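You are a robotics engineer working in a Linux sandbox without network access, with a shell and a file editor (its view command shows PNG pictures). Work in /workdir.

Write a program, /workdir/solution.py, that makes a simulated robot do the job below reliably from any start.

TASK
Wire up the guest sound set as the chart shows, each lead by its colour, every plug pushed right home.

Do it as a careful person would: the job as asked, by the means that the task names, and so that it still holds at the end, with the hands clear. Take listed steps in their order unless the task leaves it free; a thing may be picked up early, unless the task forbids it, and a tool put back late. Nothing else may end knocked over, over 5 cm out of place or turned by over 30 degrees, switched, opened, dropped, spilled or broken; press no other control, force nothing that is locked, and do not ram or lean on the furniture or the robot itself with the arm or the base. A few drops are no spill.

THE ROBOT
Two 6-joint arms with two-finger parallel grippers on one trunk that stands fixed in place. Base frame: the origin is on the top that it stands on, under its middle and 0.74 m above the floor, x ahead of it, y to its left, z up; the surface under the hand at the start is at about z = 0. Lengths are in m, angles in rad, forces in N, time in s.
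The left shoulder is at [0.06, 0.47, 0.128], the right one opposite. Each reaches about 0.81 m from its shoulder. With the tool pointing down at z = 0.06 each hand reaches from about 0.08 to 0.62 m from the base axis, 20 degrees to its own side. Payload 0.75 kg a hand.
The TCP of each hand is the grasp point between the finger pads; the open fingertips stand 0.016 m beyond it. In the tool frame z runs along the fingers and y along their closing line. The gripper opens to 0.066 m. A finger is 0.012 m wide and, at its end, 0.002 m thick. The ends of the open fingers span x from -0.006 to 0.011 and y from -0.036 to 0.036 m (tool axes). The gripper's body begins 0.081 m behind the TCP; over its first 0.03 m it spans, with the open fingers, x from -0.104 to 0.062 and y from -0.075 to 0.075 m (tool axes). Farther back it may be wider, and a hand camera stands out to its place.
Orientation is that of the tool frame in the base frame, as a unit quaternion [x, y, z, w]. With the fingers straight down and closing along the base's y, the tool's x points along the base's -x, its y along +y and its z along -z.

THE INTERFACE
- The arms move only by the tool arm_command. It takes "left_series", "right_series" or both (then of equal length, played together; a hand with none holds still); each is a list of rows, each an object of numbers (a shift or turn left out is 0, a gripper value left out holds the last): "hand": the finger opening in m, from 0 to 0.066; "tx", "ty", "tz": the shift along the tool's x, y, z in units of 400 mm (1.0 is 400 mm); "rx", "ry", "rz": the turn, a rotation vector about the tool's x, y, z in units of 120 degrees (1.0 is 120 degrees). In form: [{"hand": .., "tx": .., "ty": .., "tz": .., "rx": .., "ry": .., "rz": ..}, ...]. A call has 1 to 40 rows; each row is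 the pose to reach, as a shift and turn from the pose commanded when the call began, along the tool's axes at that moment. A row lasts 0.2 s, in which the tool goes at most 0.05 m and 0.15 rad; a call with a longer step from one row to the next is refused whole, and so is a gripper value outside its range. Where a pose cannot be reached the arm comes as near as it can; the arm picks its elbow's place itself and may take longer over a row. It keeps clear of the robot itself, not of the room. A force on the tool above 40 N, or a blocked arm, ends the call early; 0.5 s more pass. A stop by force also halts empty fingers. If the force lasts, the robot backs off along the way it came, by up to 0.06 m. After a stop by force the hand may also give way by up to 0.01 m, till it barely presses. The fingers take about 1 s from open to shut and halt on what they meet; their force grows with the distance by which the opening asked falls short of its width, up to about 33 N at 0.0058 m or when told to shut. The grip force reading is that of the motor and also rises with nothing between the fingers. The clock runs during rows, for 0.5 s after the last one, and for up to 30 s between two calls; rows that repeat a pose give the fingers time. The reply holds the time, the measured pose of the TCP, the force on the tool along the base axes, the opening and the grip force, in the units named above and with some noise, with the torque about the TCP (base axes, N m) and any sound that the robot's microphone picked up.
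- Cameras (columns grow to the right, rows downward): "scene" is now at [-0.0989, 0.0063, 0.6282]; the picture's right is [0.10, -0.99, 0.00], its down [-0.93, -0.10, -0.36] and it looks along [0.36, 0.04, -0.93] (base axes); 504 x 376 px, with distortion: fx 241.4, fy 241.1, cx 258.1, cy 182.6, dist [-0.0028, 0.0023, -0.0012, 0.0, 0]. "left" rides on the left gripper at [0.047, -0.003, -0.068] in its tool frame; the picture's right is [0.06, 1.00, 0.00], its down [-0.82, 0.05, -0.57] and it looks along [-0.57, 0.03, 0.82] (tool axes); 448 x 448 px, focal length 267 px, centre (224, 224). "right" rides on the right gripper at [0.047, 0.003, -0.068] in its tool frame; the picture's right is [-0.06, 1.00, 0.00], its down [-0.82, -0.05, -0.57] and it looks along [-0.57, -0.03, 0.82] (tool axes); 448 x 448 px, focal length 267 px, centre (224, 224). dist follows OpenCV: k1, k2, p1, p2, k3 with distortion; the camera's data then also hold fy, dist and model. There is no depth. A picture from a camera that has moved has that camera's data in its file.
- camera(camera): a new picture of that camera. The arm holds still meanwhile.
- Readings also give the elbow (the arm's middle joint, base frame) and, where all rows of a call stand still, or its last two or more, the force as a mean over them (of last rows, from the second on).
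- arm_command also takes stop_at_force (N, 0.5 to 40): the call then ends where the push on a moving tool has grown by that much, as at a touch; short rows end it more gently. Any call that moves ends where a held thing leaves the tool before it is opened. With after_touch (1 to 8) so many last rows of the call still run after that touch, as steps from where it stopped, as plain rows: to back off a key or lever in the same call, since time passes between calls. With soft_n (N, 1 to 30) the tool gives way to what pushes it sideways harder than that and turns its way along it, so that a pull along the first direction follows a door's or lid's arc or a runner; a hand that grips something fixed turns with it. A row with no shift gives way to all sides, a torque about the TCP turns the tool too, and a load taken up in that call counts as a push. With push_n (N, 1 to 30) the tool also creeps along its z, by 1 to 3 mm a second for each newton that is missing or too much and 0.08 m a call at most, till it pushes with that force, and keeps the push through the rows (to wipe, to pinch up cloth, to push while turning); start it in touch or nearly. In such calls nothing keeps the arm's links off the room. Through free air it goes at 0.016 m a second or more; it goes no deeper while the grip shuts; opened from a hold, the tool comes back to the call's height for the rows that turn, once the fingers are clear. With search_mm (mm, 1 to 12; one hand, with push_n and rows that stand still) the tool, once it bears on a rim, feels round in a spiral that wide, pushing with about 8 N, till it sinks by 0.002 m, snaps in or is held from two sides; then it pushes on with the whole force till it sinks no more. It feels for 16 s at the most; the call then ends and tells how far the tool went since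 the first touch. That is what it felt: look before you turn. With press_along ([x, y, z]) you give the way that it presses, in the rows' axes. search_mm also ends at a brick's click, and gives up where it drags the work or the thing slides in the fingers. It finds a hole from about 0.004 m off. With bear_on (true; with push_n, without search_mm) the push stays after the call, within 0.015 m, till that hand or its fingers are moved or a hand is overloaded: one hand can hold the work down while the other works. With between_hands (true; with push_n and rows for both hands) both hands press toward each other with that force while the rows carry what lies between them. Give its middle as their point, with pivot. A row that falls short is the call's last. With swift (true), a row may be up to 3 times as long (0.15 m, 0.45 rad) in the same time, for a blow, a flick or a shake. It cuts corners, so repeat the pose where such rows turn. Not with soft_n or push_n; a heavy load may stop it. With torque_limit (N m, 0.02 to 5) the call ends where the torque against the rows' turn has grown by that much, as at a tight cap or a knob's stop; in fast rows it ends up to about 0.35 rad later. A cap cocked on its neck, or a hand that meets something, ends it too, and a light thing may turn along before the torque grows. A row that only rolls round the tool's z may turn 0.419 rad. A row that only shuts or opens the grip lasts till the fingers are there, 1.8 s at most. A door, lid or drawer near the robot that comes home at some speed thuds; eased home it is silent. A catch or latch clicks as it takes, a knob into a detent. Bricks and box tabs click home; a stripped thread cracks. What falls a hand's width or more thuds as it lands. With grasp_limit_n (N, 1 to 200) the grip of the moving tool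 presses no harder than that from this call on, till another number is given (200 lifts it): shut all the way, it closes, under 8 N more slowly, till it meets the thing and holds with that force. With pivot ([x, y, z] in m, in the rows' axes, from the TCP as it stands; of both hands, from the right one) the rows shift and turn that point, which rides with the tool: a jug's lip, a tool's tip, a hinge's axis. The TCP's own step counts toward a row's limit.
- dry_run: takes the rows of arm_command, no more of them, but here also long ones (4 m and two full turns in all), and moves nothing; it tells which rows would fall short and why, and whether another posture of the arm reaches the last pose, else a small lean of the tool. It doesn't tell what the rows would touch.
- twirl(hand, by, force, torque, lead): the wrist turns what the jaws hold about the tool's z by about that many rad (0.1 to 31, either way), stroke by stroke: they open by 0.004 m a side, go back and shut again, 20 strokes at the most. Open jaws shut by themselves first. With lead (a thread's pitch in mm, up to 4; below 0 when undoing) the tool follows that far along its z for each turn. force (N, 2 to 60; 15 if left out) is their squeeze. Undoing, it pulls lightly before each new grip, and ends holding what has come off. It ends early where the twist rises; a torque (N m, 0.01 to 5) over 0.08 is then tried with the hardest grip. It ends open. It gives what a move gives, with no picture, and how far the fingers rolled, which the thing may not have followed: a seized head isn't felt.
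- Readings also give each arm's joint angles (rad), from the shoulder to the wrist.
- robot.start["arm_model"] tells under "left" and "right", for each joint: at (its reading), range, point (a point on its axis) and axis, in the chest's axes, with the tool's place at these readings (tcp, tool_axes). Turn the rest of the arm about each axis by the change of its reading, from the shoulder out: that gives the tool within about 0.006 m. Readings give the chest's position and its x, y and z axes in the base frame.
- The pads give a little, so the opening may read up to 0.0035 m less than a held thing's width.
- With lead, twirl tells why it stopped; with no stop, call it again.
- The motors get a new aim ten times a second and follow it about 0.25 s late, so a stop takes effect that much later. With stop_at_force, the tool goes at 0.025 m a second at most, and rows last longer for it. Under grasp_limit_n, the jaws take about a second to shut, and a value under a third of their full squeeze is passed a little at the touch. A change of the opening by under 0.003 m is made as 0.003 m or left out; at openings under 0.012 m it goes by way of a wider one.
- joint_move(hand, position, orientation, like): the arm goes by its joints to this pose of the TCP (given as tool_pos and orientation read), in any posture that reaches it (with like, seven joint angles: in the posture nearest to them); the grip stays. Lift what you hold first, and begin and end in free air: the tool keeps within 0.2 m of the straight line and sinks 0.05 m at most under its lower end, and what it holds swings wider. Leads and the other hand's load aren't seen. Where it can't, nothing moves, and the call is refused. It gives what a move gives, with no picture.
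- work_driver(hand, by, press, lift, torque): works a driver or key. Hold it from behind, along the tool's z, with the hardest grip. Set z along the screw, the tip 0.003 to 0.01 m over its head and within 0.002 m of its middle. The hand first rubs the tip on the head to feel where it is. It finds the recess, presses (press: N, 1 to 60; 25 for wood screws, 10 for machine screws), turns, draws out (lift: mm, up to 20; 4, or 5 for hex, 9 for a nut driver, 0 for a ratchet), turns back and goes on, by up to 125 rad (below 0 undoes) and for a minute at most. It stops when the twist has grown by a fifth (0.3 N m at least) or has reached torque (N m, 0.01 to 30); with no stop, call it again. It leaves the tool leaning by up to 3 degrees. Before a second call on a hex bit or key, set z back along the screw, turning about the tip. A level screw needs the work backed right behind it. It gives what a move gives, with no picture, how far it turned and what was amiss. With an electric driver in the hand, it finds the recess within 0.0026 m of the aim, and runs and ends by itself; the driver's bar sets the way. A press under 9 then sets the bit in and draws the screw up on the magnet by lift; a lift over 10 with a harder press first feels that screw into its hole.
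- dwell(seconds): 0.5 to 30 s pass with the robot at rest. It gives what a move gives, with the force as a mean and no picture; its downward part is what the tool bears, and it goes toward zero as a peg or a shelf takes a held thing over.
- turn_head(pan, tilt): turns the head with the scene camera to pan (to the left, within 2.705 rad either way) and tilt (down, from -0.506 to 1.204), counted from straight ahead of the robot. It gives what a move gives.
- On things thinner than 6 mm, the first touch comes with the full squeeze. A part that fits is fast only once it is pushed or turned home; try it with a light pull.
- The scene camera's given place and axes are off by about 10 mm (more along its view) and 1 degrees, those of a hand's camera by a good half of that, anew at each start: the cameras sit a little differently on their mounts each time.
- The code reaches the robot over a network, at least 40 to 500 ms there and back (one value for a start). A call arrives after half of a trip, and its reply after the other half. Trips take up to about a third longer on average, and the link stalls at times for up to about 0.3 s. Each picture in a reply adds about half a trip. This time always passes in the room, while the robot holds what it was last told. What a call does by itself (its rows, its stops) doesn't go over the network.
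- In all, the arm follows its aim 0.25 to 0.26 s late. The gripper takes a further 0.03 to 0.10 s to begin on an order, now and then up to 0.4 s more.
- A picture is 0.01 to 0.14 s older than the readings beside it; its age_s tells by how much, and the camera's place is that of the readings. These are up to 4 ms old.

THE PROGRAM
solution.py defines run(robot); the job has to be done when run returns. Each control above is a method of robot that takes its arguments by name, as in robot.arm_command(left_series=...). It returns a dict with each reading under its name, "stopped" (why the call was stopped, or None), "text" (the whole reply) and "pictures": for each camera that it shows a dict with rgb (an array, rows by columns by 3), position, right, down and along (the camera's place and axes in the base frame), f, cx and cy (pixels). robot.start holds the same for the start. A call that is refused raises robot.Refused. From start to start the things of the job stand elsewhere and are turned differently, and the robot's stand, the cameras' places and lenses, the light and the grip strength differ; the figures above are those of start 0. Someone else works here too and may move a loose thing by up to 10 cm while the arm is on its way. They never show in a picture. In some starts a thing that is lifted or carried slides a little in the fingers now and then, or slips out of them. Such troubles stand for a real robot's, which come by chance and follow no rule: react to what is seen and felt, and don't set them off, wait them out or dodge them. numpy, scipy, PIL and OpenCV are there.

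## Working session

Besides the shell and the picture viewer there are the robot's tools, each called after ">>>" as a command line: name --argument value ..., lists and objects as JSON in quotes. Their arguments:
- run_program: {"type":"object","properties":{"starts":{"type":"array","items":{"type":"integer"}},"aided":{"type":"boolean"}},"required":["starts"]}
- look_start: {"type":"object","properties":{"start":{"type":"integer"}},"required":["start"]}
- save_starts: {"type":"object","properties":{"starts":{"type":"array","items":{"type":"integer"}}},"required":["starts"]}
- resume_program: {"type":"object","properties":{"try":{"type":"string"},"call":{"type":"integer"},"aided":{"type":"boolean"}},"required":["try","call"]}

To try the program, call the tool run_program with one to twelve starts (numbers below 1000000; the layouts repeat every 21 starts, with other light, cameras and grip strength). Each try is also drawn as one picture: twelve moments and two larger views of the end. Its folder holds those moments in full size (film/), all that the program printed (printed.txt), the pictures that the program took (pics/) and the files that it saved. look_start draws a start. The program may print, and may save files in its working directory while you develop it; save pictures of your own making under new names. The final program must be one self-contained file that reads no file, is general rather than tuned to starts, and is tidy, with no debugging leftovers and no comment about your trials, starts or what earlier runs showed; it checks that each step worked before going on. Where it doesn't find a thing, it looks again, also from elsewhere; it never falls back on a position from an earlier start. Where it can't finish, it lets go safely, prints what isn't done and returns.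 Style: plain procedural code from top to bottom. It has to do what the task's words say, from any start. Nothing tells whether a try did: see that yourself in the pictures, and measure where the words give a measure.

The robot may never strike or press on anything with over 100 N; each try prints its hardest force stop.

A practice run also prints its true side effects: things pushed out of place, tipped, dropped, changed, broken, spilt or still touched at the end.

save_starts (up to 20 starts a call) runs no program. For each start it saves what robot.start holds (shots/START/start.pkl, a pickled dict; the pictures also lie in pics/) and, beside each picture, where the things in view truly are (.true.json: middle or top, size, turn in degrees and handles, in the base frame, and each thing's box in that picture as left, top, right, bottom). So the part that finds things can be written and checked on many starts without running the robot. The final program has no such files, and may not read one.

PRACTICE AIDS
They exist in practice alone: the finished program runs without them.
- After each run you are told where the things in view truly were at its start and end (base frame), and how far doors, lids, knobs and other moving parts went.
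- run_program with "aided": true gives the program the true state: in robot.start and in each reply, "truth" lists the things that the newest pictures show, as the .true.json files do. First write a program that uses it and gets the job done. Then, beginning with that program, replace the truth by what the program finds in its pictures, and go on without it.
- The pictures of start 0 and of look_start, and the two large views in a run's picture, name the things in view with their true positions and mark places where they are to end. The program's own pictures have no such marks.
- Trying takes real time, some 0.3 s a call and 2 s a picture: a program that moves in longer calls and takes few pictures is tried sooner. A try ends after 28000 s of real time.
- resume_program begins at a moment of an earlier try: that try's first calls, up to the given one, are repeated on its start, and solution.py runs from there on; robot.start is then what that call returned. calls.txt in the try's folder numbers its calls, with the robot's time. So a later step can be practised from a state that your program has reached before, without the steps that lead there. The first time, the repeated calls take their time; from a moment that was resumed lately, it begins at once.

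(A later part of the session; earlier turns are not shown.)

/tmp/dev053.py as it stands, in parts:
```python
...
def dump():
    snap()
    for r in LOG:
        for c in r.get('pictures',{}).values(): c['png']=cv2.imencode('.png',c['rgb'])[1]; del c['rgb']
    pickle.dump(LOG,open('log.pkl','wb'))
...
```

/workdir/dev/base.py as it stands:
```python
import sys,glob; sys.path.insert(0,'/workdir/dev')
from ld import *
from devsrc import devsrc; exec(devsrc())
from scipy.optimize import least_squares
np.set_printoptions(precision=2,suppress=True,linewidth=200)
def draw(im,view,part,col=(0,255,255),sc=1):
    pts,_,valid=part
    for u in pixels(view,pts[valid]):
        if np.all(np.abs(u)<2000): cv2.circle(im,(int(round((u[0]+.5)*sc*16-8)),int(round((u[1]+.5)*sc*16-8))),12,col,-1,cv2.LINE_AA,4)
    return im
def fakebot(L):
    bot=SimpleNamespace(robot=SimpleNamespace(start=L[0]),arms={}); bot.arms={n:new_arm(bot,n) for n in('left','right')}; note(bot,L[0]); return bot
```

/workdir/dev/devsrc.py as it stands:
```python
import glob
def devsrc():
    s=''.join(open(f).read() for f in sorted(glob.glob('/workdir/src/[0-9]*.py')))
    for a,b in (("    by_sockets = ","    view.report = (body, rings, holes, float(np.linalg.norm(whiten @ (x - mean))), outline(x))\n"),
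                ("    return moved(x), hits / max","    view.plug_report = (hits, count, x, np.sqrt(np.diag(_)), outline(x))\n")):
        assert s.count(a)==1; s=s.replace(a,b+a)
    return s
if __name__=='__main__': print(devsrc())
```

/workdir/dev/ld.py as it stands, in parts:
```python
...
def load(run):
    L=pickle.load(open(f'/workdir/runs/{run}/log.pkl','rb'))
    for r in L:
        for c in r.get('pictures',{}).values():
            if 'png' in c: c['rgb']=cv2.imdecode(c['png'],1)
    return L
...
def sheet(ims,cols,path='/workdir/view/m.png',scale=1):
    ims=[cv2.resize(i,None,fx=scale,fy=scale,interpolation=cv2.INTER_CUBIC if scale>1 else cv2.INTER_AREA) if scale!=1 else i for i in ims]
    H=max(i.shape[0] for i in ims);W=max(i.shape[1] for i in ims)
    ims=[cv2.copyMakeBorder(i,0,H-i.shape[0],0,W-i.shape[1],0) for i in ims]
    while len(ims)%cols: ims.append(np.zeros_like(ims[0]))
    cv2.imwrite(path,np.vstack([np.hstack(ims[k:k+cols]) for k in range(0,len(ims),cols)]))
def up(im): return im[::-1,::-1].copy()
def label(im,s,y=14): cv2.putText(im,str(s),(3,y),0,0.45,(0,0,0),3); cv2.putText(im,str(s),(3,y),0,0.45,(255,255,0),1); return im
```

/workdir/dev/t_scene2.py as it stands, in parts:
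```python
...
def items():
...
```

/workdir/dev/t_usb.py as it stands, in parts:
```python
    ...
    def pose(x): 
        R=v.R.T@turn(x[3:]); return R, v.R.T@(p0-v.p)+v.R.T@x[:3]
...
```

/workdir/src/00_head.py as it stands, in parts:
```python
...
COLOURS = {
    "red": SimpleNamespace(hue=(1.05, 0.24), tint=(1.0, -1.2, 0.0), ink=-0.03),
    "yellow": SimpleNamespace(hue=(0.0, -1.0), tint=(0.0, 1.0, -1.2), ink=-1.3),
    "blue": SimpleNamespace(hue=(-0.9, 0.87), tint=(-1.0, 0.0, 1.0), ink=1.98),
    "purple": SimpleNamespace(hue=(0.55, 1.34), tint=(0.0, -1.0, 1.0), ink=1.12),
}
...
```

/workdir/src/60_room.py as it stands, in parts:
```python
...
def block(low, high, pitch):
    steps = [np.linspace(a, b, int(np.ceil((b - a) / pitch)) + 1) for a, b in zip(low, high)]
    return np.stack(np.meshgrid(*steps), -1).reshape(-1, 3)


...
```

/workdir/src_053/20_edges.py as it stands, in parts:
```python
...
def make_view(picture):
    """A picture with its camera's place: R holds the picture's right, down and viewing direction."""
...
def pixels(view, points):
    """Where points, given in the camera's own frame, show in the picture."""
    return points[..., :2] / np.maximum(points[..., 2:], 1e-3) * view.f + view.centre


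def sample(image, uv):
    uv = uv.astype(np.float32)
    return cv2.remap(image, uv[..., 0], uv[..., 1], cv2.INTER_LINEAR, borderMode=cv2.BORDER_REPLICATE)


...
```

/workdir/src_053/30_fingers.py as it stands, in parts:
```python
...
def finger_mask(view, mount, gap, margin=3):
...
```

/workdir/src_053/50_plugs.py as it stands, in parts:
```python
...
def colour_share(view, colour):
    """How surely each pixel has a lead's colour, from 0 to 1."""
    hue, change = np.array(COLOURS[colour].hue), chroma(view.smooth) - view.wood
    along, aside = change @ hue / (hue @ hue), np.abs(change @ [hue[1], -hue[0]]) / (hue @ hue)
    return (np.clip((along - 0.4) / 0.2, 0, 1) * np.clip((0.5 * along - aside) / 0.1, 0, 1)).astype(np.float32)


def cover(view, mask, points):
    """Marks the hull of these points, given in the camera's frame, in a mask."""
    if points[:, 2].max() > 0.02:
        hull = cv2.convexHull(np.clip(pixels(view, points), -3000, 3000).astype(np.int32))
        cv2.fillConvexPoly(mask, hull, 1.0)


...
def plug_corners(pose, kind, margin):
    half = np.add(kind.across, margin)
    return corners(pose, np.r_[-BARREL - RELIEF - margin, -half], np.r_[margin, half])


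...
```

```bash
cd /workdir; cat src/50_plugs.py; cat src/40_world.py; cat dev/logger.py
```

```text
# ---------------------------------------------------------------- plugs and cords in pictures

def world_pixels(view, points):
    return pixels(view, (np.asarray(points) - view.p) @ view.R)


def chroma(rgb):
    logs = np.log(np.maximum(rgb, 0) + 6)
    return logs[..., [0, 2]] - logs[..., [1]]


def table_colour(view):
    """The usual colour of the table before the boxes, which shows this camera's colour cast."""
    x, y = np.meshgrid(np.arange(0.08, 0.4, 0.005), np.arange(-0.35, 0.5, 0.005))
    uv = world_pixels(view, np.dstack([x, y, 0 * x]))
    rgb = sample(view.smooth, uv)[in_picture(view, uv)]
    return np.median(chroma(rgb[rgb.sum(1) > 0.6 * np.percentile(rgb.sum(1), 90)]), axis=0)


def colour_share(view, colour):
    """How surely each pixel has a lead's colour, from 0 to 1."""
    hue, change = np.array(COLOURS[colour].hue), chroma(view.smooth) - view.wood
    along, aside = change @ hue / (hue @ hue), np.abs(change @ [hue[1], -hue[0]]) / (hue @ hue)
    return (np.clip((along - 0.4) / 0.2, 0, 1) * np.clip((0.5 * along - aside) / 0.1, 0, 1)).astype(np.float32)


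def cover(view, mask, points):
    """Marks the hull of these points, given in the camera's frame, in a mask."""
    if points[:, 2].max() > 0.02:
        hull = cv2.convexHull(np.clip(pixels(view, points), -3000, 3000).astype(np.int32))
        cv2.fillConvexPoly(mask, hull, 1.0)


def corners(pose, low, high):
    return np.stack(np.meshgrid(*zip(low, high)), -1).reshape(-1, 3) @ pose[1].T + pose[0]


def plug_corners(pose, kind, margin):
    half = np.add(kind.across, margin)
    return corners(pose, np.r_[-BARREL - RELIEF - margin, -half], np.r_[margin, half])


def off_table(bot, view):
    """Where a picture shows boxes, what stands behind them, or plugs that are in already."""
    mask = np.zeros(view.rgb.shape[:2], np.float32)
    for box in bot.boxes.values():
        pose = box_pose(bot.state[box.slots])
        hull = corners(pose, [0.006, -box.width / 2, 0.0], [BOX_DEPTH, box.width / 2, box.height + 0.01])
        cover(view, mask, (hull - view.p) @ view.R)
    for job in bot.jobs:
        if job.inside:
            cover(view, mask, (plug_corners(socket_pose(bot, job.box, job.y), job.kind, 0.005) - view.p) @ view.R)
    return mask


def table_grid(low, high, height, pitch):
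    x, y = np.meshgrid(np.arange(low[0], high[0], pitch), np.arange(low[1], high[1], pitch))
    return np.dstack([x, y, np.full_like(x, height)])


def find_plugs(bot, view, colour, kind, low, high):
    """Plugs of a colour lying on the table between low and high, best first, as (score, pose)."""
    pitch, wide = 0.0015, kind.across[0]
    grid = table_grid(np.subtract(low, 0.04), np.add(high, 0.04), kind.across[1], pitch)
    uv = world_pixels(view, grid)
    share = sample(colour_share(view, colour) * (1 - off_table(bot, view)), uv) * in_picture(view, uv)
    dx, dy = np.meshgrid(*[np.arange(-24, 25) * pitch] * 2)
    scores, headings = [], np.radians(np.arange(0, 360, 7.5))
    for heading in headings:
        along, aside = dx * np.cos(heading) + dy * np.sin(heading), np.abs(dy * np.cos(heading) - dx * np.sin(heading))
        zones = ((1.0, (np.abs(along) < 0.014) & (aside < wide - 0.0005)),
                 (0.3, (along < -0.017) & (along > -0.034) & (aside < 0.002)),
                 (-0.8, (np.abs(along + 0.007) < 0.025) & (np.abs(aside - wide - 0.005) < 0.0025)),
                 (-0.6, (along > 0.019) & (along < 0.03) & (aside < 0.004)))
        scores.append(cv2.filter2D(share, -1, sum(weight * zone / zone.sum() for weight, zone in zones)))
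    best, way, found = np.max(scores, axis=0), np.argmax(scores, axis=0), []
    while len(found) < 4:
        at = np.unravel_index(best.argmax(), best.shape)
        if best[at] < 0.55:
            break
        heading = wrap(headings[way[at]])
        found.append((float(best[at]), (grid[at] + BARREL / 2 * level(heading), turn(UP * heading))))
        away = (grid - grid[at]) @ turn(UP * heading)
        best[(np.abs(away[..., 0]) < 0.03) & (np.abs(away[..., 1]) < 1.7 * wide)] = 0.0
    return found


def plug_outline(kind, R, t):
    """The silhouette of a plug's coloured part, whose frame is R, t in the camera's frame."""
    (wide, high), at = kind.across, lambda x: t + x * R[:, 0]
    if kind.flat:
        barrel = rounded_box(R, t, [-BARREL, -wide, -high], [0.0, wide, high], 0.002, (14, 10, 4))
    else:
        barrel = joined([flanks(R, t, (0.0015 - BARREL, wide), (-0.0015, wide), 16),
                         rim(R, t, 0.0, 1, wide, 0.0013, 32), rim(R, t, -BARREL, -1, wide, 0.0013, 32)])
    relief = flanks(R, t, (-BARREL - RELIEF, 0.0027), (-BARREL, 0.004), 8)
    return joined([clear_of(barrel, at(-BARREL - 0.002), at(-BARREL - 0.02), 0.0044),
                   clear_of(relief, at(0.003 - BARREL), at(0.01 - BARREL), high + 0.0005)])


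def fit_plug(view, colour, kind, pose, spread, hidden):
    """Fits a plug near a pose in the camera's frame; spread is in turns about and shifts along its axes.

    Returns the pose and the share of its outline that lies on edges.
    """
    middle = np.array([BARREL / 2, 0.0, 0.0])

    def moved(x):
        R = pose[1] @ turn(x[:3])
        return pose[0] + pose[1] @ (x[3:] - middle) + R @ middle, R

    outline = lambda x: [plug_outline(kind, *moved(x)[::-1])]
    groups = [(view.smooth @ np.float32(COLOURS[colour].tint), True, 7, 0.5)]
    starts = search_outline(view, edge_grain(3 * colour_share(view, colour), hidden), outline, np.zeros(6),
                            np.diag(np.square(spread)), 4000, keep=2)
    found = [fit_outline(view, outline, groups, start, lambda x: x / spread, (5, 4, 3, 2, 2), hidden) for start in starts]
    x, _, [(hits, count)] = max(found, key=lambda fit: 2 * fit[2][0][0] - fit[2][0][1])
    return moved(x), hits / max(count, 30)


def fit_lying(view, colour, kind, pose, slip):
    """Refines the pose of a plug that lies within slip of a guess; None if it is not there.

    Other cords may hide a part of its outline, if the rest fits all the better.
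    """
    near = view.R.T @ (pose[0] - view.p), view.R.T @ pose[1]
    others = np.max([colour_share(view, other) for other in COLOURS if other != colour], axis=0)
    covered = np.maximum(view.hidden, cv2.dilate(np.float32(others > 0.5), np.ones((5, 5))))
    for hidden, least in ((view.hidden, 0.65), (covered, 0.8)):
        (t, R), share = fit_plug(view, colour, kind, near, np.array([0.06, 0.06, 0.04 + 15 * slip, slip, slip, 0.003]), hidden)
        if share > least:
            return view.p + view.R @ t, view.R @ R
    return None


# ---------------------------------------------------------------- where the hands and the boxes are
# One filter holds each joint's offset from its reading and each box's x, y and heading.

def new_bot(robot):
    bot = SimpleNamespace(robot=robot, jobs=[], overview=None, trouble=None, pushed=False, scene_shift=np.zeros(3),
                          head_poses=cycle(HEAD_POSES), state=np.zeros(12 + 3 * len(BOXES)), cov=np.eye(12 + 3 * len(BOXES)))
    bot.arms = {name: new_arm(bot, name) for name in ("left", "right")}
    bot.boxes = {name: SimpleNamespace(name=name, seated_at=None, slots=12 + 3 * i + np.arange(3), **sizes)
                 for i, (name, sizes) in enumerate(BOXES.items())}
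    note(bot, robot.start)
    for arm in bot.arms.values():
        arm.aim = arm.q
        place = forward(arm, np.array([arm.at[0], 0.2, 1.6, 0.0, 1.3, 1.1]))[2][:3]
        loose = np.diag(np.radians([2.0, 2.0, 2.0, 4.0, 2.5, 3.5]) ** -2)
        bot.cov[np.ix_(arm.slots, arm.slots)] = np.linalg.inv(loose + place.T @ place / 0.009 ** 2)
    return bot


def loosen(bot, slots, spread):
    bot.cov[slots, slots] += np.square(spread)


def set_box(bot, box, place, spread):
    bot.state[box.slots] = place
    bot.cov[box.slots, :] = bot.cov[:, box.slots] = 0.0
    loosen(bot, box.slots, spread)


def box_pose(place):
    return np.array([place[0], place[1], 0.0]), turn(UP * place[2])


def socket_pose(bot, box, y):
    p, R = box_pose(bot.state[box.slots])
    return p + R @ [0.0, y, SOCKET_HEIGHT], R


def camera_pose(arm, q):
    p, R = forward(arm, q)[:2]
    return p + R @ arm.mount[0], R @ arm.mount[1]


def hand_view(bot, arm, picture):
    view = make_view(picture)
    view.q, view.wood, view.hidden = arm.q, arm.wood, finger_mask(view, arm.mount, arm.gap)
    view.p, view.R = camera_pose(arm, true_joints(bot, arm))
    swing = 0.0 if arm.seen_at is None else np.abs(arm.q - arm.seen_at).max()
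    loosen(bot, arm.slots, 0.0007 + 0.004 * min(1.0, swing / 0.4))
    arm.seen_at = arm.q
    return view


def look(bot, arm):
    return hand_view(bot, arm, bot.robot.camera(camera=arm.name)["pictures"][arm.name])


def box_outline(box, R, t, plugged=()):
    """Silhouette, socket rings and socket holes of a box whose frame is R, t in the camera's frame."""
    rings, holes = [], []
    for _, y, kind in box.sockets:
        centre, (wide, high) = t + R @ [0.0, y, SOCKET_HEIGHT], KINDS[kind].hole
        rings.append(circle(centre, R[:, 1], R[:, 2], box.ring, 28))
        if KINDS[kind].flat:
            for a, b, count in ((wide * R[:, 1], high * R[:, 2], 6), (0.7 * high * R[:, 2], wide * R[:, 1], 2)):
                holes += [straight_edge(centre + s * b - 0.85 * a, centre + s * b + 0.85 * a, s * b, count) for s in (1, -1)]
        else:
            holes.append(circle(centre, R[:, 1], R[:, 2], wide, 12))
    body = rounded_box(R, t, [0.0, -box.width / 2, 0.0], [BOX_DEPTH, box.width / 2, box.height], BOX_ROUNDING,
                       (12, int(box.width / 0.006), 10))
    parts = [body, joined(rings), joined(holes)]
    for job in plugged:
        centre = t + R @ [0.0, job.y, SOCKET_HEIGHT]
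        parts = [clear_of(part, centre, centre - 0.04 * R[:, 0], job.kind.across[0] + 0.001) for part in parts]
    return parts


def see_box(bot, arm, view, box, draws=3000):
    """Fits a box to a hand's picture and, if it fits, takes that into the filter."""
    slots = np.r_[arm.slots, box.slots]
    mean, cov = bot.state[slots], bot.cov[np.ix_(slots, slots)]
    whiten = np.linalg.inv(np.linalg.cholesky(cov))

    def outline(x):
        (eye, axes), (p, R) = camera_pose(arm, view.q + x[:6]), box_pose(x[6:])
        return box_outline(box, axes.T @ R, axes.T @ (p - eye), [job for job in bot.jobs if job.inside and job.box is box])

    light = view.smooth.mean(2)
    groups = [(view.smooth, False, 9, 1.0), (light, True, 5, 0.5), (-light, True, 8, 0.7)]
    found = [fit_outline(view, outline, groups, start, lambda x: whiten @ (x - mean), (5, 4, 3, 2, 2), view.hidden)
             for start in search_outline(view, edge_grain(np.sqrt(view.smooth), view.hidden), outline, mean, cov, draws)]
    x, after, (body, rings, holes) = max(found, key=lambda fit: sum(2 * hits - count for hits, count in fit[2]))
    sockets = rings[0] + holes[0]
    by_sockets = sockets >= max(7, 0.55 * (rings[1] + holes[1])) and body[0] >= 0.6 * body[1] - max(6, 0.4 * sockets)
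    if not by_sockets and body[0] < max(45, 0.82 * body[1]):
        return False
    gain = bot.cov[:, slots] @ whiten.T @ whiten
    bot.state = bot.state + gain @ (x - mean)
    bot.cov = bot.cov + gain @ (after - cov) @ gain.T
    view.p, view.R = camera_pose(arm, view.q + x[:6])
    return True


import pickle, time, traceback, functools, copy
BOT=[]; BASE=[0]
np.set_printoptions(precision=1, suppress=True, linewidth=200)
LOG=[]; DBG=open('dbg.txt','w')
def dbg(*a): print('[%d]'%(len(LOG)-1+BASE[0]),*a,file=DBG,flush=True)
class Spy:
    def __init__(s,robot):
        s._r=robot; s.Refused=robot.Refused; s.truth=robot.start.get('truth'); s.n=0
        s.start={k:v for k,v in robot.start.items() if k!='truth'}; LOG.append(dict(robot.start,call='start'))
    def __getattr__(s,name):
        if name.startswith('__'): raise AttributeError(name)
        def f(**kw):
            snap(); s.n+=1
            try: r=getattr(s._r,name)(**kw)
            except s.Refused as e: dbg('REFUSED',name,str(e)[:200]); raise
            LOG.append(dict(r,call=name,args=kw,n=s.n+BASE[0]))
            if 'truth' in r: s.truth=r['truth']
            if r.get('stopped'): dbg('STOP',r['stopped'][:110])
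            if r.get('heard'): dbg('HEARD',r['heard'])
            for l in r.get('text','').split('\n'):
                if 'lean' in l or 'short' in l: dbg('TEXT',l[:160])
            return r
        return f
def snap():
    if not BOT: return
    b=BOT[0]; o=b.overview
    if o is not None and not hasattr(o,'small'): o.small=dict(png=cv2.imencode('.png',o.rgb.astype('u1'))[1],hid=cv2.imencode('.png',o.hidden.astype('u1'))[1],**{k:getattr(o,k) for k in('f','centre','p','R','wood')})
    memo={id(b.robot):None}
    if o is not None: memo[id(o)]=o.small
    LOG[-1]['bot']=copy.deepcopy(b,memo)
def dump():
    snap()
    for r in LOG:
        for c in r.get('pictures',{}).values(): c['png']=cv2.imencode('.png',c['rgb'])[1]; del c['rgb']
    pickle.dump(LOG,open('log.pkl','wb'))
def keep(view,tag):
    r=[r for r in LOG if r.get('pictures')][-1]; r['tag']=(r.get('tag','')+' '+tag).strip(); r['view']={k:v for k,v in vars(view).items() if k in('report','plug_report','p','R','wood')}
def hook(name,after=None,before=None):
    if name not in globals(): return
    f=globals()[name]
    def g(*a,**k):
        if before: before(*a,**k)
        try: r=f(*a,**k)
        except Trouble as e:
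            if not hasattr(e,'told'): dbg('TROUBLE in',name,e); e.told=1
            raise
        if after: after(r,*a,**k)
        return r
    globals()[name]=g
def _box(r,bot,arm,view,box,*a,**k):
    keep(view,box.name[:6]+('' if r else ' FAIL')); view.box_ok=r
    if arm.held is None or not r: dbg('see_box',box.name,r,view.report[:3],'%.1f'%view.report[3],bot.state[box.slots]*[1000,1000,57.3])
hook('see_box',_box)
hook('fit_plug',lambda r,view,colour,*a,**k:keep(view,'%s %d/%d'%(colour,*view.plug_report[:2])))
hook('seat',before=lambda bot,arm,box:dbg('SEAT',box.name))
hook('press',lambda r,bot,arm,along,force,*a,**k:dbg(' press',force,arm.p*1000,arm.force))
hook('travel',lambda r,*a,**k: r is None and dbg('NO ROUTE')); hook('survey')
def _tr(bot,name):
    return [(np.array(t['centre'])*1000,t.get('yaw'),t.get('tilt')) for t in (bot.robot.truth or []) if t['name']==name]
def _held(arm):
    c=arm.held[1].T@(PAD-arm.held[0]); return 'st %.1f dep %.1f tilt %.1f yaw %.1f roll %.1f gap %.1f'%(c[0]*1e3,-c[2]*1e3,np.degrees(np.arcsin(arm.held[1][2,0])),np.degrees(arm.held[1][1,0]),np.degrees(arm.held[1][1,2]),arm.gap*1e3)
def _pose(p): return 'None' if p is None else '%s h%.0f p%.0f'%(p[0]*1000,np.degrees(heading_of(p[1][:,0])),np.degrees(p[1][2,0]))
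hook('find_plugs',lambda r,*a,**k:dbg(' find',[('%.2f'%s,_pose(p)) for s,p in r]))
hook('seek',lambda r,bot,arm,job,*a:dbg('SEEK',job.colour,job.box.name,_pose(r)))
hook('fit_lying',lambda r,view,*a:dbg('  lying',_pose(r),view.plug_report[:2]))
hook('plan_grasp',lambda r,bot,arm,kind,pose,cords,*a:dbg('  grasp %s st %.0f gap %.0f tilt %.0f lean %.0f floor %.1f turn %.0f cords %d'%('firm' if r.firm else 'MOVE',r.station*1e3,r.gap*1e3,np.degrees(r.tilt),np.degrees(r.lean),r.floor*1e3,r.turn,len(cords))))
hook('settle',lambda r,bot,arm,pose,*a:dbg('  settled',(tool_pose(bot,arm)[0]-pose[0])*1000,arm.force))
hook('close_on',lambda r,bot,arm,*a:dbg('  closed',_held(arm)))
hook('grab',lambda r,bot,arm,*a:dbg('  HELD',_held(arm) if arm.held else 'PINCH let go',r))
hook('put_down',lambda r,*a:dbg('PUT DOWN',r*1e3))
def _watch(r,bot,arm,job):
    v=[x for x in LOG if x.get('view')][-1]['view']
    dbg('  watch tip',tip_of(bot,arm,job)*1000,np.degrees(turn_of(socket_pose(bot,job.box,job.y)[1].T@held_pose(bot,arm)[1])),_held(arm),v['plug_report'][:2],v['report'][:3],'F',arm.force)
hook('watch',_watch)
hook('press',lambda r,bot,arm,*a,**k: arm.held is not None and dbg('     tip',tip_of(bot,arm,arm.job)*1000,np.degrees(turn_of(socket_pose(bot,arm.job.box,arm.job.y)[1].T@held_pose(bot,arm)[1]))))
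def _insp(r,bot,arm,job):
    s=socket_pose(bot,job.box,job.y)[0]*1000; T=[t for t in _tr(bot,job.colour+' plug') if np.linalg.norm(t[0]-s)<50]
    dbg('INSPECT',job.colour,job.box.name,job.inside,'out %.1f'%(job.out*1e3),[x for x in LOG if x.get('view')][-1]['view']['plug_report'][:2],T,_tr(bot,job.box.name))
hook('inspect',_insp)
hook('shove',before=lambda *a:dbg('SHOVE')); hook('recover',before=lambda bot,arm:dbg('RECOVER',bot.trouble)); hook('connect',before=lambda bot,job:dbg('CONNECT',job.colour,job.box.name))
hook('read_chart',lambda r,*a:dbg('CHART',[(j.colour,j.box.name[:5],j.label,j.arm.name[0]) for j in r])); hook('chart_lines',lambda r,*a:dbg(' lines',r and [(int(np.degrees(heading_of(a))),round(float(np.hypot(*a)),2)) for a in r]))
def _state(bot,arm,job):
    p,R=held_pose(bot,arm); s,S=socket_pose(bot,job.box,job.y); pad=S.T@(p-.018*R[:,0]-s)
    return 'tip %s pad %s rot %s F %s'%(tip_of(bot,arm,job)*1e3,pad[1:]*1e3,np.degrees(turn_of(S.T@R)),arm.force)
import sys
def _drv(r,bot,arm,*a,**k):
    f=sys._getframe(2)
    if f.f_code.co_name=='relax': dbg('    back',arm.force,(arm.aim-arm.q)*1e3)
    if f.f_code.co_name=='thrust': dbg('    push %.0f'%f.f_locals['force'],_state(bot,arm,arm.job) if arm.job else (tool_pose(bot,arm)[0]*1e3,arm.force))
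hook('drive',_drv)
hook('relax',lambda r,bot,arm,way:dbg('  relaxed',arm.force,(arm.aim-arm.q)*1e3,tool_pose(bot,arm)[0]*1e3))
hook('steer'); hook('push_in',lambda r,*a:dbg('  THRUST',r))
hook('clear_way',lambda r,*a:r and dbg('CLEARED'))
hook('new_bot',lambda r,*a:BOT.append(r))
def snapshot(robot,run,call):
    import os
    f='/workdir/runs/%s/bot%d.pkl'%(run,call)
    if os.path.exists(f): bot=pickle.load(open(f,'rb'))
    else:
        bot=[r for r in pickle.load(open('/workdir/runs/%s/log.pkl'%run,'rb')) if r.get('n')==call][0]['bot']; o=bot.overview
        if o is not None:
            rgb=cv2.imdecode(o['png'],1).astype('f4'); bot.overview=SimpleNamespace(rgb=rgb,smooth=cv2.GaussianBlur(rgb,(0,0),.7),hidden=cv2.imdecode(o['hid'],0).astype('f4'),**{k:o[k] for k in('f','centre','p','R','wood')})
    for j in bot.jobs: j.kind=[k for k in KINDS.values() if k.pin==j.kind.pin][0]; j.__dict__.setdefault('failed',[]); j.__dict__.setdefault('shoves',0); j.__dict__.setdefault('cleared',False)
    bot.robot=robot; note(bot,robot.start); BOT.append(bot); BASE[0]=call; return bot
```

```bash
cd /workdir; cat dev/ld.py; cat > dev/t_thread.py <<'EOF'
exec(open('/workdir/dev/base.py').read())
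import pickle,os
from multiprocessing import Pool
def measure(arm,view):
    kind,(eye,axes)=arm.job.kind,arm.mount
    own=np.zeros_like(view.hidden); pose=axes.T@(arm.held[0]-eye),axes.T@arm.held[1]
    cover(view,own,plug_corners(pose,kind,0.002))
    m=cv2.erode(finger_mask(view,arm.mount,arm.gap,0),np.ones((5,5),'u1'))
    col=np.max([colour_share(view,c) for c in COLOURS],axis=0)*(view.smooth.max(2)>45)
    x=col*m*(1-own)
    u=pixels(view,pose[0])[0]
    return float(x[:,:int(u)].sum()),float(x[:,int(u):].sum())
def one(run):
    out=[]
    try: L=load(run)
    except Exception as e: return out
    prev=None
    for r in L:
        if r['call']!='camera' or 'bot' not in r: continue
        (cam,c),=r['pictures'].items()
        if cam=='scene': continue
        bot=r['bot']; arm=bot.arms[cam]
        held=arm.held is not None and arm.job is not None and 'view' in r and 'plug_report' in r['view']
        first=held and not prev; prev=held
        if not held: continue
        view=make_view(c); view.wood=arm.wood; view.hidden=finger_mask(view,arm.mount,arm.gap)
        out.append((run,r['n'],first,arm.job.colour,*measure(arm,view)))
    return out
if __name__=='__main__':
    runs=sorted(d for d in os.listdir('/workdir/runs') if d[:3]>='030' and os.path.exists('/workdir/runs/%s/log.pkl'%d))
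    print(len(runs))
    with Pool(os.cpu_count()) as P: R=sum(P.map(one,runs,1),[])
    pickle.dump(R,open('/workdir/dev/thread.pkl','wb'))
    F=[r for r in R if r[2]]; print(len(R),len(F))
    for r in sorted(F,key=lambda r:-r[4]-r[5])[:50]: print(r[0],r[1],r[3],'%.0f %.0f'%r[4:])
EOF
nproc; time python3 dev/t_thread.py
```

```text
import pickle,cv2,numpy as np,glob
def load(run):
    L=pickle.load(open(f'/workdir/runs/{run}/log.pkl','rb'))
    for r in L:
        for c in r.get('pictures',{}).values():
            if 'png' in c: c['rgb']=cv2.imdecode(c['png'],1)
    return L
def pics(L):
    out=[]; last={}
    for r in L:
        last={**last,**r}
        for n,c in r.get('pictures',{}).items():
            out.append(dict(c,cam=n,tag=r.get('tag',''),truth=r.get('truth'),read=last,n=r.get('n',0)))
    return out
def bgr(c): return np.ascontiguousarray(c['rgb'][...,::-1])
def sheet(ims,cols,path='/workdir/view/m.png',scale=1):
    ims=[cv2.resize(i,None,fx=scale,fy=scale,interpolation=cv2.INTER_CUBIC if scale>1 else cv2.INTER_AREA) if scale!=1 else i for i in ims]
    H=max(i.shape[0] for i in ims);W=max(i.shape[1] for i in ims)
    ims=[cv2.copyMakeBorder(i,0,H-i.shape[0],0,W-i.shape[1],0) for i in ims]
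    while len(ims)%cols: ims.append(np.zeros_like(ims[0]))
    cv2.imwrite(path,np.vstack([np.hstack(ims[k:k+cols]) for k in range(0,len(ims),cols)]))
def up(im): return im[::-1,::-1].copy()
def label(im,s,y=14): cv2.putText(im,str(s),(3,y),0,0.45,(0,0,0),3); cv2.putText(im,str(s),(3,y),0,0.45,(255,255,0),1); return im
2
159
6476 1218
041_start8422 441 purple 1236 0
041_start9224 289 purple 1117 0
050_start920018 414 blue 1063 0
041_start9224 325 blue 1015 0
053_start940004 441 purple 918 0
041_start8422 421 purple 915 0
041_start9224 415 purple 908 0
055_start950009 437 purple 828 0
033_start403 324 blue 815 0
041_start8120 393 blue 803 0
050_start920018 357 purple 793 0
053_start940011 403 purple 763 0
038_start7426 409 purple 739 0
060_start970008 418 purple 717 0
041_start8120 511 purple 684 0
041_start8422 369 blue 272 406
055_start950009 341 blue 660 0
060_start970008 294 purple 658 0
053_start940011 277 purple 657 0
033_start100 345 blue 650 0
060_start970009 410 purple 644 0
041_start8422 322 blue 416 228
060_start970009 283 purple 621 0
055_start950011 425 purple 618 0
034_start1918 339 blue 121 404
060_start970006 499 purple 519 0
041_start10136 371 blue 512 0
060_start970008 375 blue 511 0
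047_start900007 274 purple 488 0
050_start920017 551 purple 482 0
060_start970012 215 red 0 481
041_start9128 488 purple 471 0
055_start950009 303 purple 468 0
034_start1413 432 purple 454 0
044_start83972 293 purple 451 0
050_start920018 545 purple 444 0
047_start900006 288 purple 416 1
033_start100 301 blue 409 0
044_start83972 446 purple 396 0
044_start83972 374 blue 392 0
036_start5278 315 blue 388 0
034_start1918 297 blue 0 387
036_start5537 290 purple 372 0
051_start930001 591 purple 372 0
036_start5537 499 purple 368 0
053_start940009 398 purple 333 31
036_start5127 394 purple 357 0
047_start900010 412 purple 342 0
041_start9330 296 purple 339 0
036_start5192 595 yellow 0 334
real	2m40.918s
user	4m20.957s
sys	0m33.938s
```

```bash
cd /workdir; cat > dev/t_thread2.py <<'EOF'
exec(open('/workdir/dev/base.py').read())
import pickle,os
R=pickle.load(open('/workdir/dev/thread.pkl','rb'))
F=sorted([r for r in R if r[2]],key=lambda r:-r[4]-r[5])
print([ (t,sum(r[4]+r[5]>t for r in F)) for t in (5,20,50,100,200,400)])
sel=[r for r in F if r[4]+r[5]>20]
want={}
for r in sel: want.setdefault(r[0],[]).append(r)
pics_={}
for run,rs in want.items():
    L={r.get('n'):r for r in pickle.load(open(f'/workdir/runs/{run}/log.pkl','rb'))}
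    for r in rs:
        (cam,c),=L[r[1]]['pictures'].items(); pics_[(run,r[1])]=(r,c,L[r[1]]['bot'].arms[cam])
pickle.dump([pics_[(r[0],r[1])] for r in sel],open('/workdir/dev/thread_pics.pkl','wb'))
EOF
python3 dev/t_thread2.py; cat > dev/t_thread3.py <<'EOF'
exec(open('/workdir/dev/base.py').read())
P=pickle.load(open('/workdir/dev/thread_pics.pkl','rb'))
a,b=int(sys.argv[1]),int(sys.argv[2]); ims=[]
for k,(r,c,arm) in list(enumerate(P))[a:b]:
    im=cv2.imdecode(c['png'],1)[...,::-1]; im=up(np.clip(255*(im/255)**.8,0,255).astype('u1'))[110:390,84:364]
    ims.append(label(cv2.resize(im,(190,190),interpolation=cv2.INTER_AREA),'%d %.0f %.0f'%(k,r[4],r[5])))
sheet(ims,8)
EOF
python3 dev/t_thread3.py 0 64
```

```text
[(5, 383), (20, 279), (50, 206), (100, 160), (200, 89), (400, 38)]/workdir/dev/t_thread2.py:11: DeprecationWarning: Pickle, copy, and deepcopy support will be removed from itertools in Python 3.14.
  L={r.get('n'):r for r in pickle.load(open(f'/workdir/runs/{run}/log.pkl','rb'))}
```

View /workdir/view/m.png

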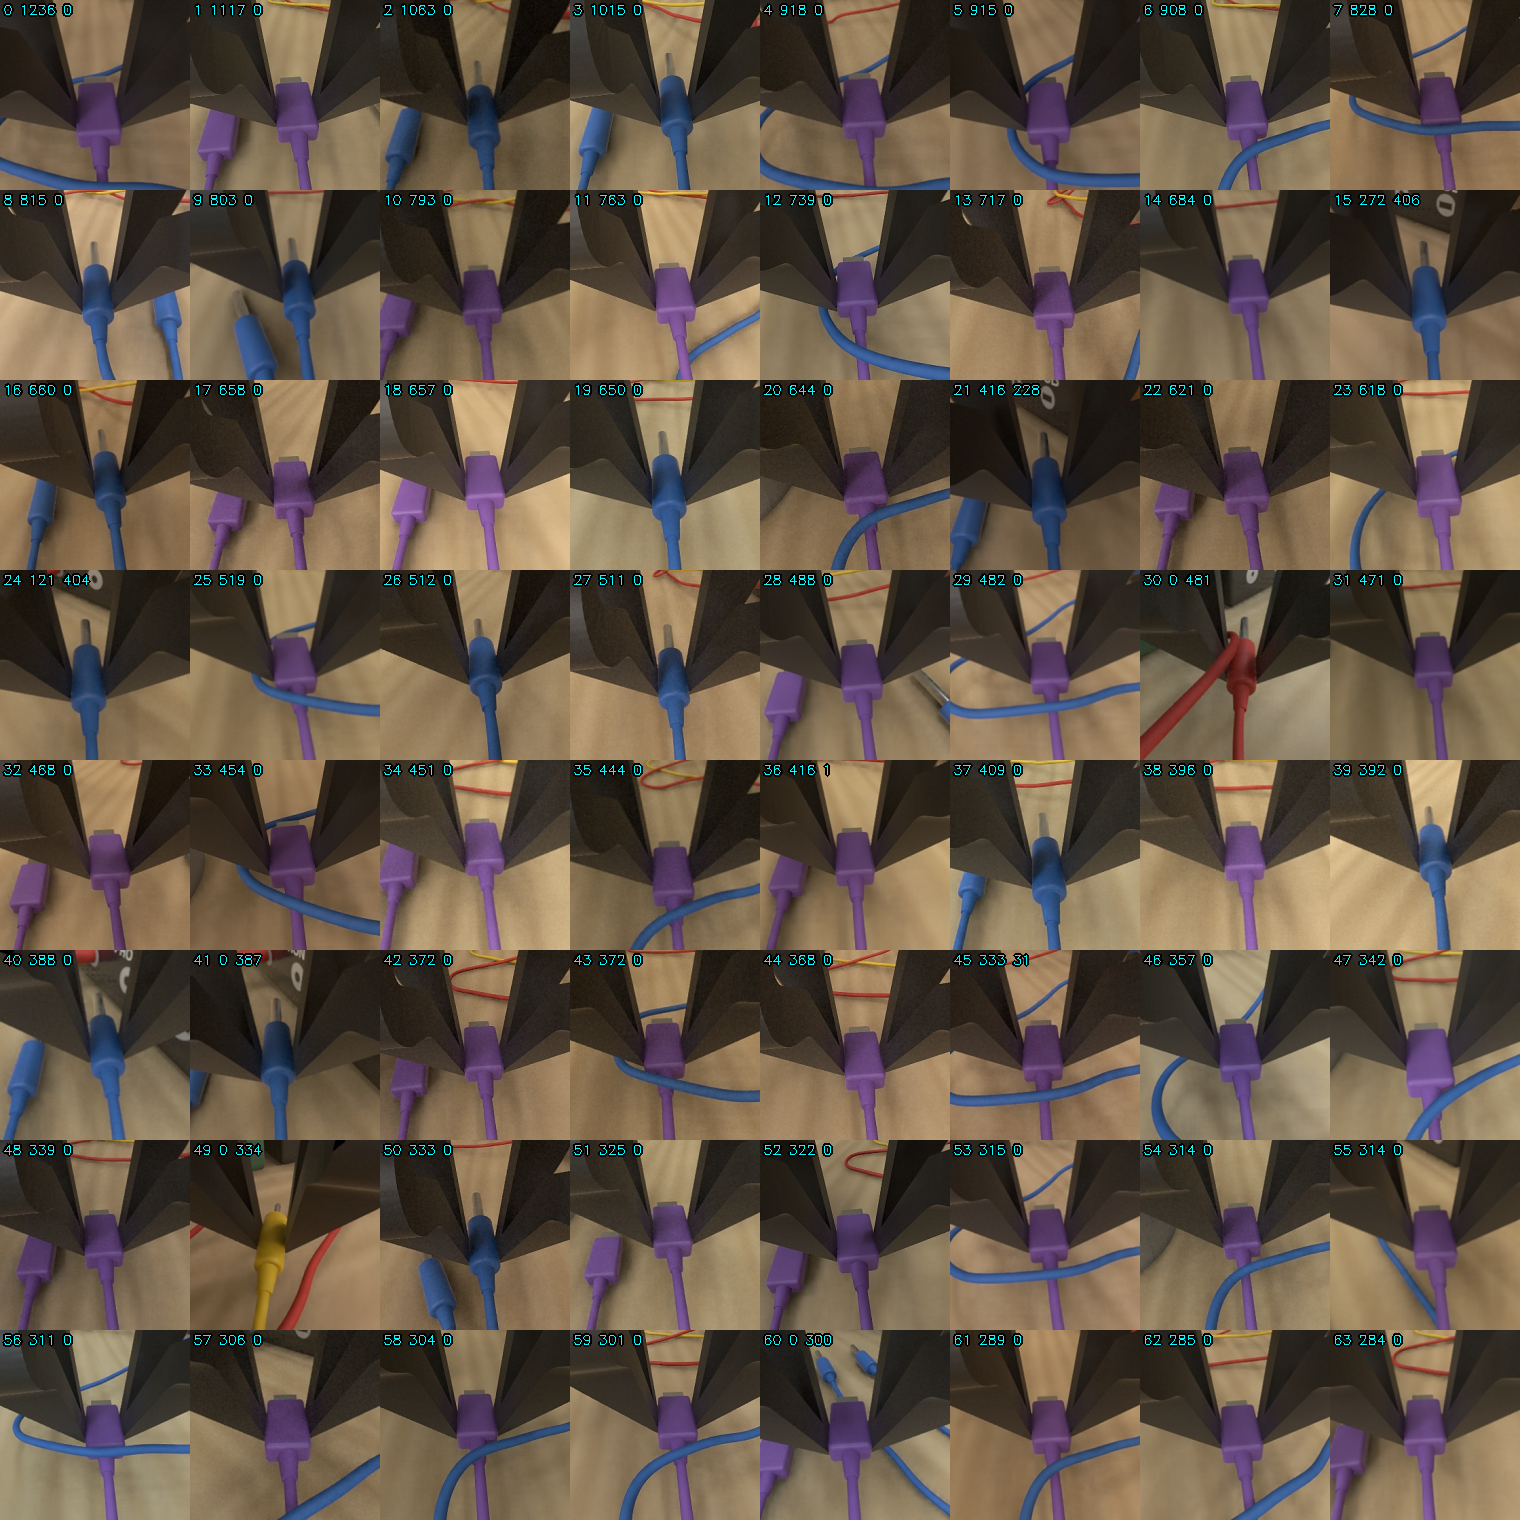

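```bash
cd /workdir; cat > dev/t_thread4.py <<'EOF'
exec(open('/workdir/dev/base.py').read())
import os
from multiprocessing import Pool
def one(run):
    out=[]
    try: L=pickle.load(open(f'/workdir/runs/{run}/log.pkl','rb'))
    except Exception as e: return out
    prev=None
    for r in L:
        if r['call']!='camera' or 'bot' not in r: continue
        (cam,c),=r['pictures'].items()
        if cam=='scene': continue
        bot=r['bot']; arm=bot.arms[cam]
        held=arm.held is not None and arm.job is not None and 'view' in r and 'plug_report' in r['view']
        k=(prev or 0)+1 if held else 0; prev=k
        if k in (1,2): out.append((run,r['n'],k,c,SimpleNamespace(mount=arm.mount,gap=arm.gap,held=arm.held,wood=arm.wood,job=SimpleNamespace(kind=arm.job.kind,colour=arm.job.colour))))
    return out
if __name__=='__main__':
    runs=sorted(d for d in os.listdir('/workdir/runs') if d[:3]>='030' and os.path.exists('/workdir/runs/%s/log.pkl'%d))
    with Pool(2) as P: R=sum(P.map(one,runs,1),[])
    pickle.dump(R,open('/workdir/dev/held_pics.pkl','wb')); print(len(R))
EOF
python3 -W ignore dev/t_thread4.py; ls -la dev/held_pics.pkl; df -h /workdir | tail -1
cat > dev/t_thread5.py <<'EOF'
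exec(open('/workdir/dev/base.py').read())
P=pickle.load(open('/workdir/dev/held_pics.pkl','rb'))
def measure(arm,view):
    kind,(eye,axes),barrel=arm.job.kind,arm.mount,np.zeros_like(view.hidden)
    cover(view,barrel,plug_corners((axes.T@(arm.held[0]-eye),axes.T@arm.held[1]),kind,0.0005))
    inner=block((-0.002,-1,-0.014),(0.012,1,0.008),0.001) if 0 else np.array([[x,s*arm.gap/2,z] for x in np.arange(-0.002,0.0121,0.001) for s in(1,-1) for z in np.arange(-0.014,0.0081,0.001)])
    uv=pixels(view,(inner[None]-eye)@axes)
    col=np.max([sample(colour_share(view,c),uv) for c in COLOURS],axis=0)
    ok=(sample(barrel,uv)<0.01)&(sample(view.smooth,uv).max(2)>35)
    return float(col[ok].sum()),uv[ok]
res=[]
for run,n,k,c,arm in P:
    if k!=int(sys.argv[1]): continue
    c=dict(c,rgb=cv2.imdecode(c['png'],1)); view=make_view(c); view.wood=arm.wood; view.hidden=finger_mask(view,arm.mount,arm.gap)
    s,uv=measure(arm,view); res.append((s,run,n,c['png'],uv))
res.sort(key=lambda r:-r[0]); print([(t,sum(r[0]>t for r in res)) for t in (0,2,5,10,20,40,80)])
ims=[]
for s,run,n,png,uv in res[:24]:
    im=cv2.imdecode(png,1)[...,::-1]; im=np.clip(255*(im/255)**.8,0,255).astype('u1').copy()
    for u in uv[::3]: im[int(u[1]),int(u[0])]=(0,255,0)
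    ims.append(label(label(up(im)[130:350,114:334].copy(),'%.0f'%s),'%s %d'%(run.replace('start',''),n),30))
sheet(ims,6)
EOF
python3 dev/t_thread5.py 1
```

```text
2382
-rw-r--r-- 1 agent agent 597214317 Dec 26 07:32 dev/held_pics.pkl
/dev/vda        252G   19G   63G  24% /
[(0, 253), (2, 160), (5, 131), (10, 87), (20, 31), (40, 2), (80, 0)]
```

View /workdir/view/m.png

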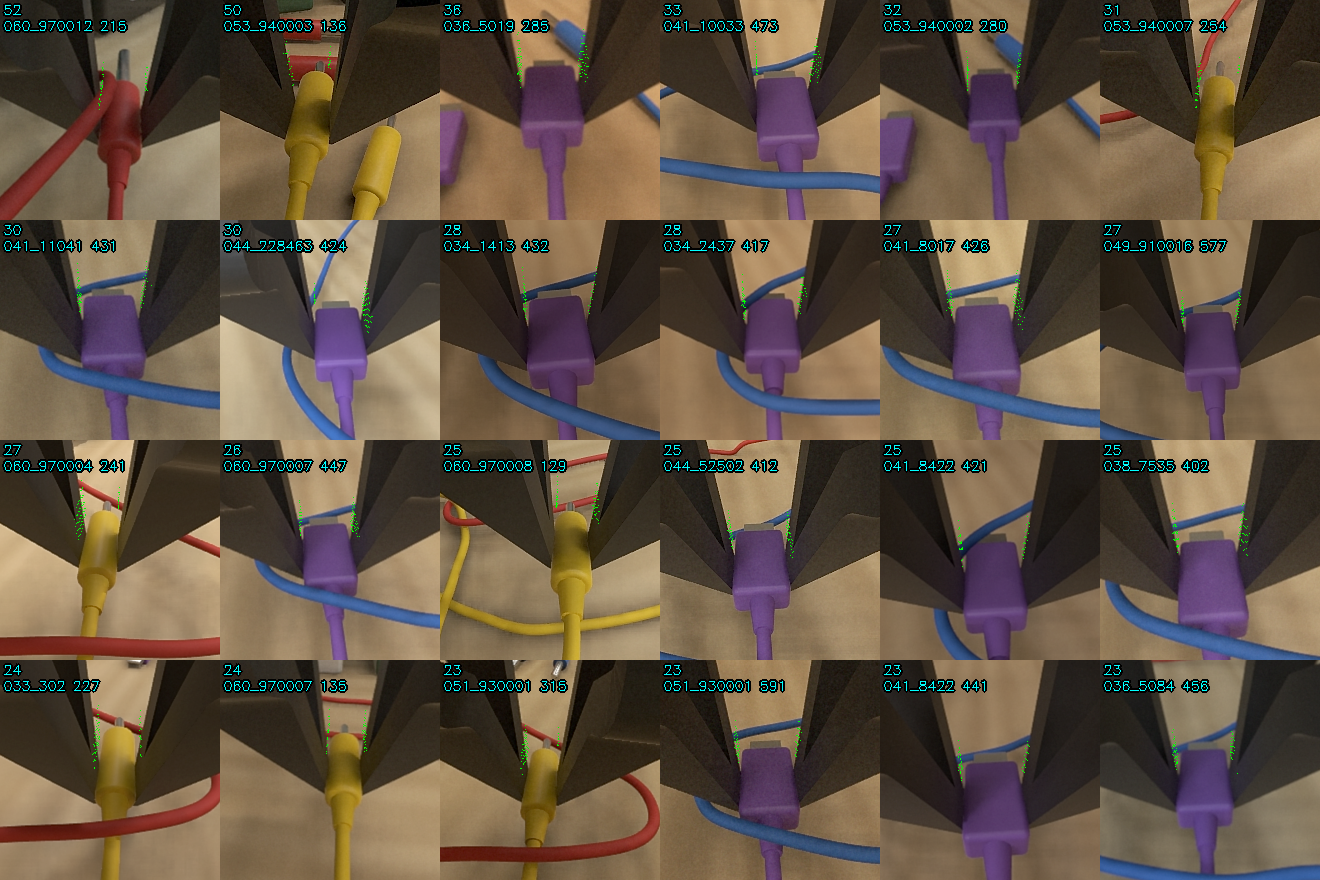

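```bash
cd /workdir; cat > dev/t_thread5.py <<'EOF'
exec(open('/workdir/dev/base.py').read())
P=pickle.load(open('/workdir/dev/held_pics.pkl','rb'))
def measure(arm,view):
    kind,(eye,axes),barrel,near=arm.job.kind,arm.mount,np.zeros_like(view.hidden),np.zeros_like(view.hidden)
    pose=axes.T@(arm.held[0]-eye),axes.T@arm.held[1]
    cover(view,barrel,plug_corners(pose,kind,0.001)); cover(view,near,plug_corners(pose,kind,0.01))
    fingers=cv2.erode(finger_mask(view,arm.mount,arm.gap,0),np.ones((5,5)))
    col=np.max([colour_share(view,c) for c in COLOURS],axis=0)*(view.smooth.max(2)>35)
    m=fingers*near*(1-barrel)
    return float((col*m).sum()),m
res=[]
for run,n,k,c,arm in P:
    if k!=int(sys.argv[1]): continue
    c=dict(c,rgb=cv2.imdecode(c['png'],1)); view=make_view(c); view.wood=arm.wood; view.hidden=finger_mask(view,arm.mount,arm.gap)
    s,uv=measure(arm,view); res.append((s,run,n,c['png'],uv.astype('u1') if s>5 else None))
res.sort(key=lambda r:-r[0]); print([(t,sum(r[0]>t for r in res)) for t in (0,2,5,10,20,40,80,160)])
ims=[]
for s,run,n,png,m in res[:24]:
    im=cv2.imdecode(png,1)[...,::-1]; im=np.clip(255*(im/255)**.8,0,255).astype('u1').copy()
    if m is not None: cv2.drawContours(im,cv2.findContours(m,cv2.RETR_LIST,cv2.CHAIN_APPROX_NONE)[0],-1,(0,255,0))
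    ims.append(label(label(up(im)[130:350,114:334].copy(),'%.0f'%s),'%s %d'%(run.replace('start',''),n),30))
sheet(ims,6)
EOF
python3 dev/t_thread5.py 1
```

```text
[(0, 462), (2, 315), (5, 240), (10, 170), (20, 102), (40, 51), (80, 12), (160, 2)]
```

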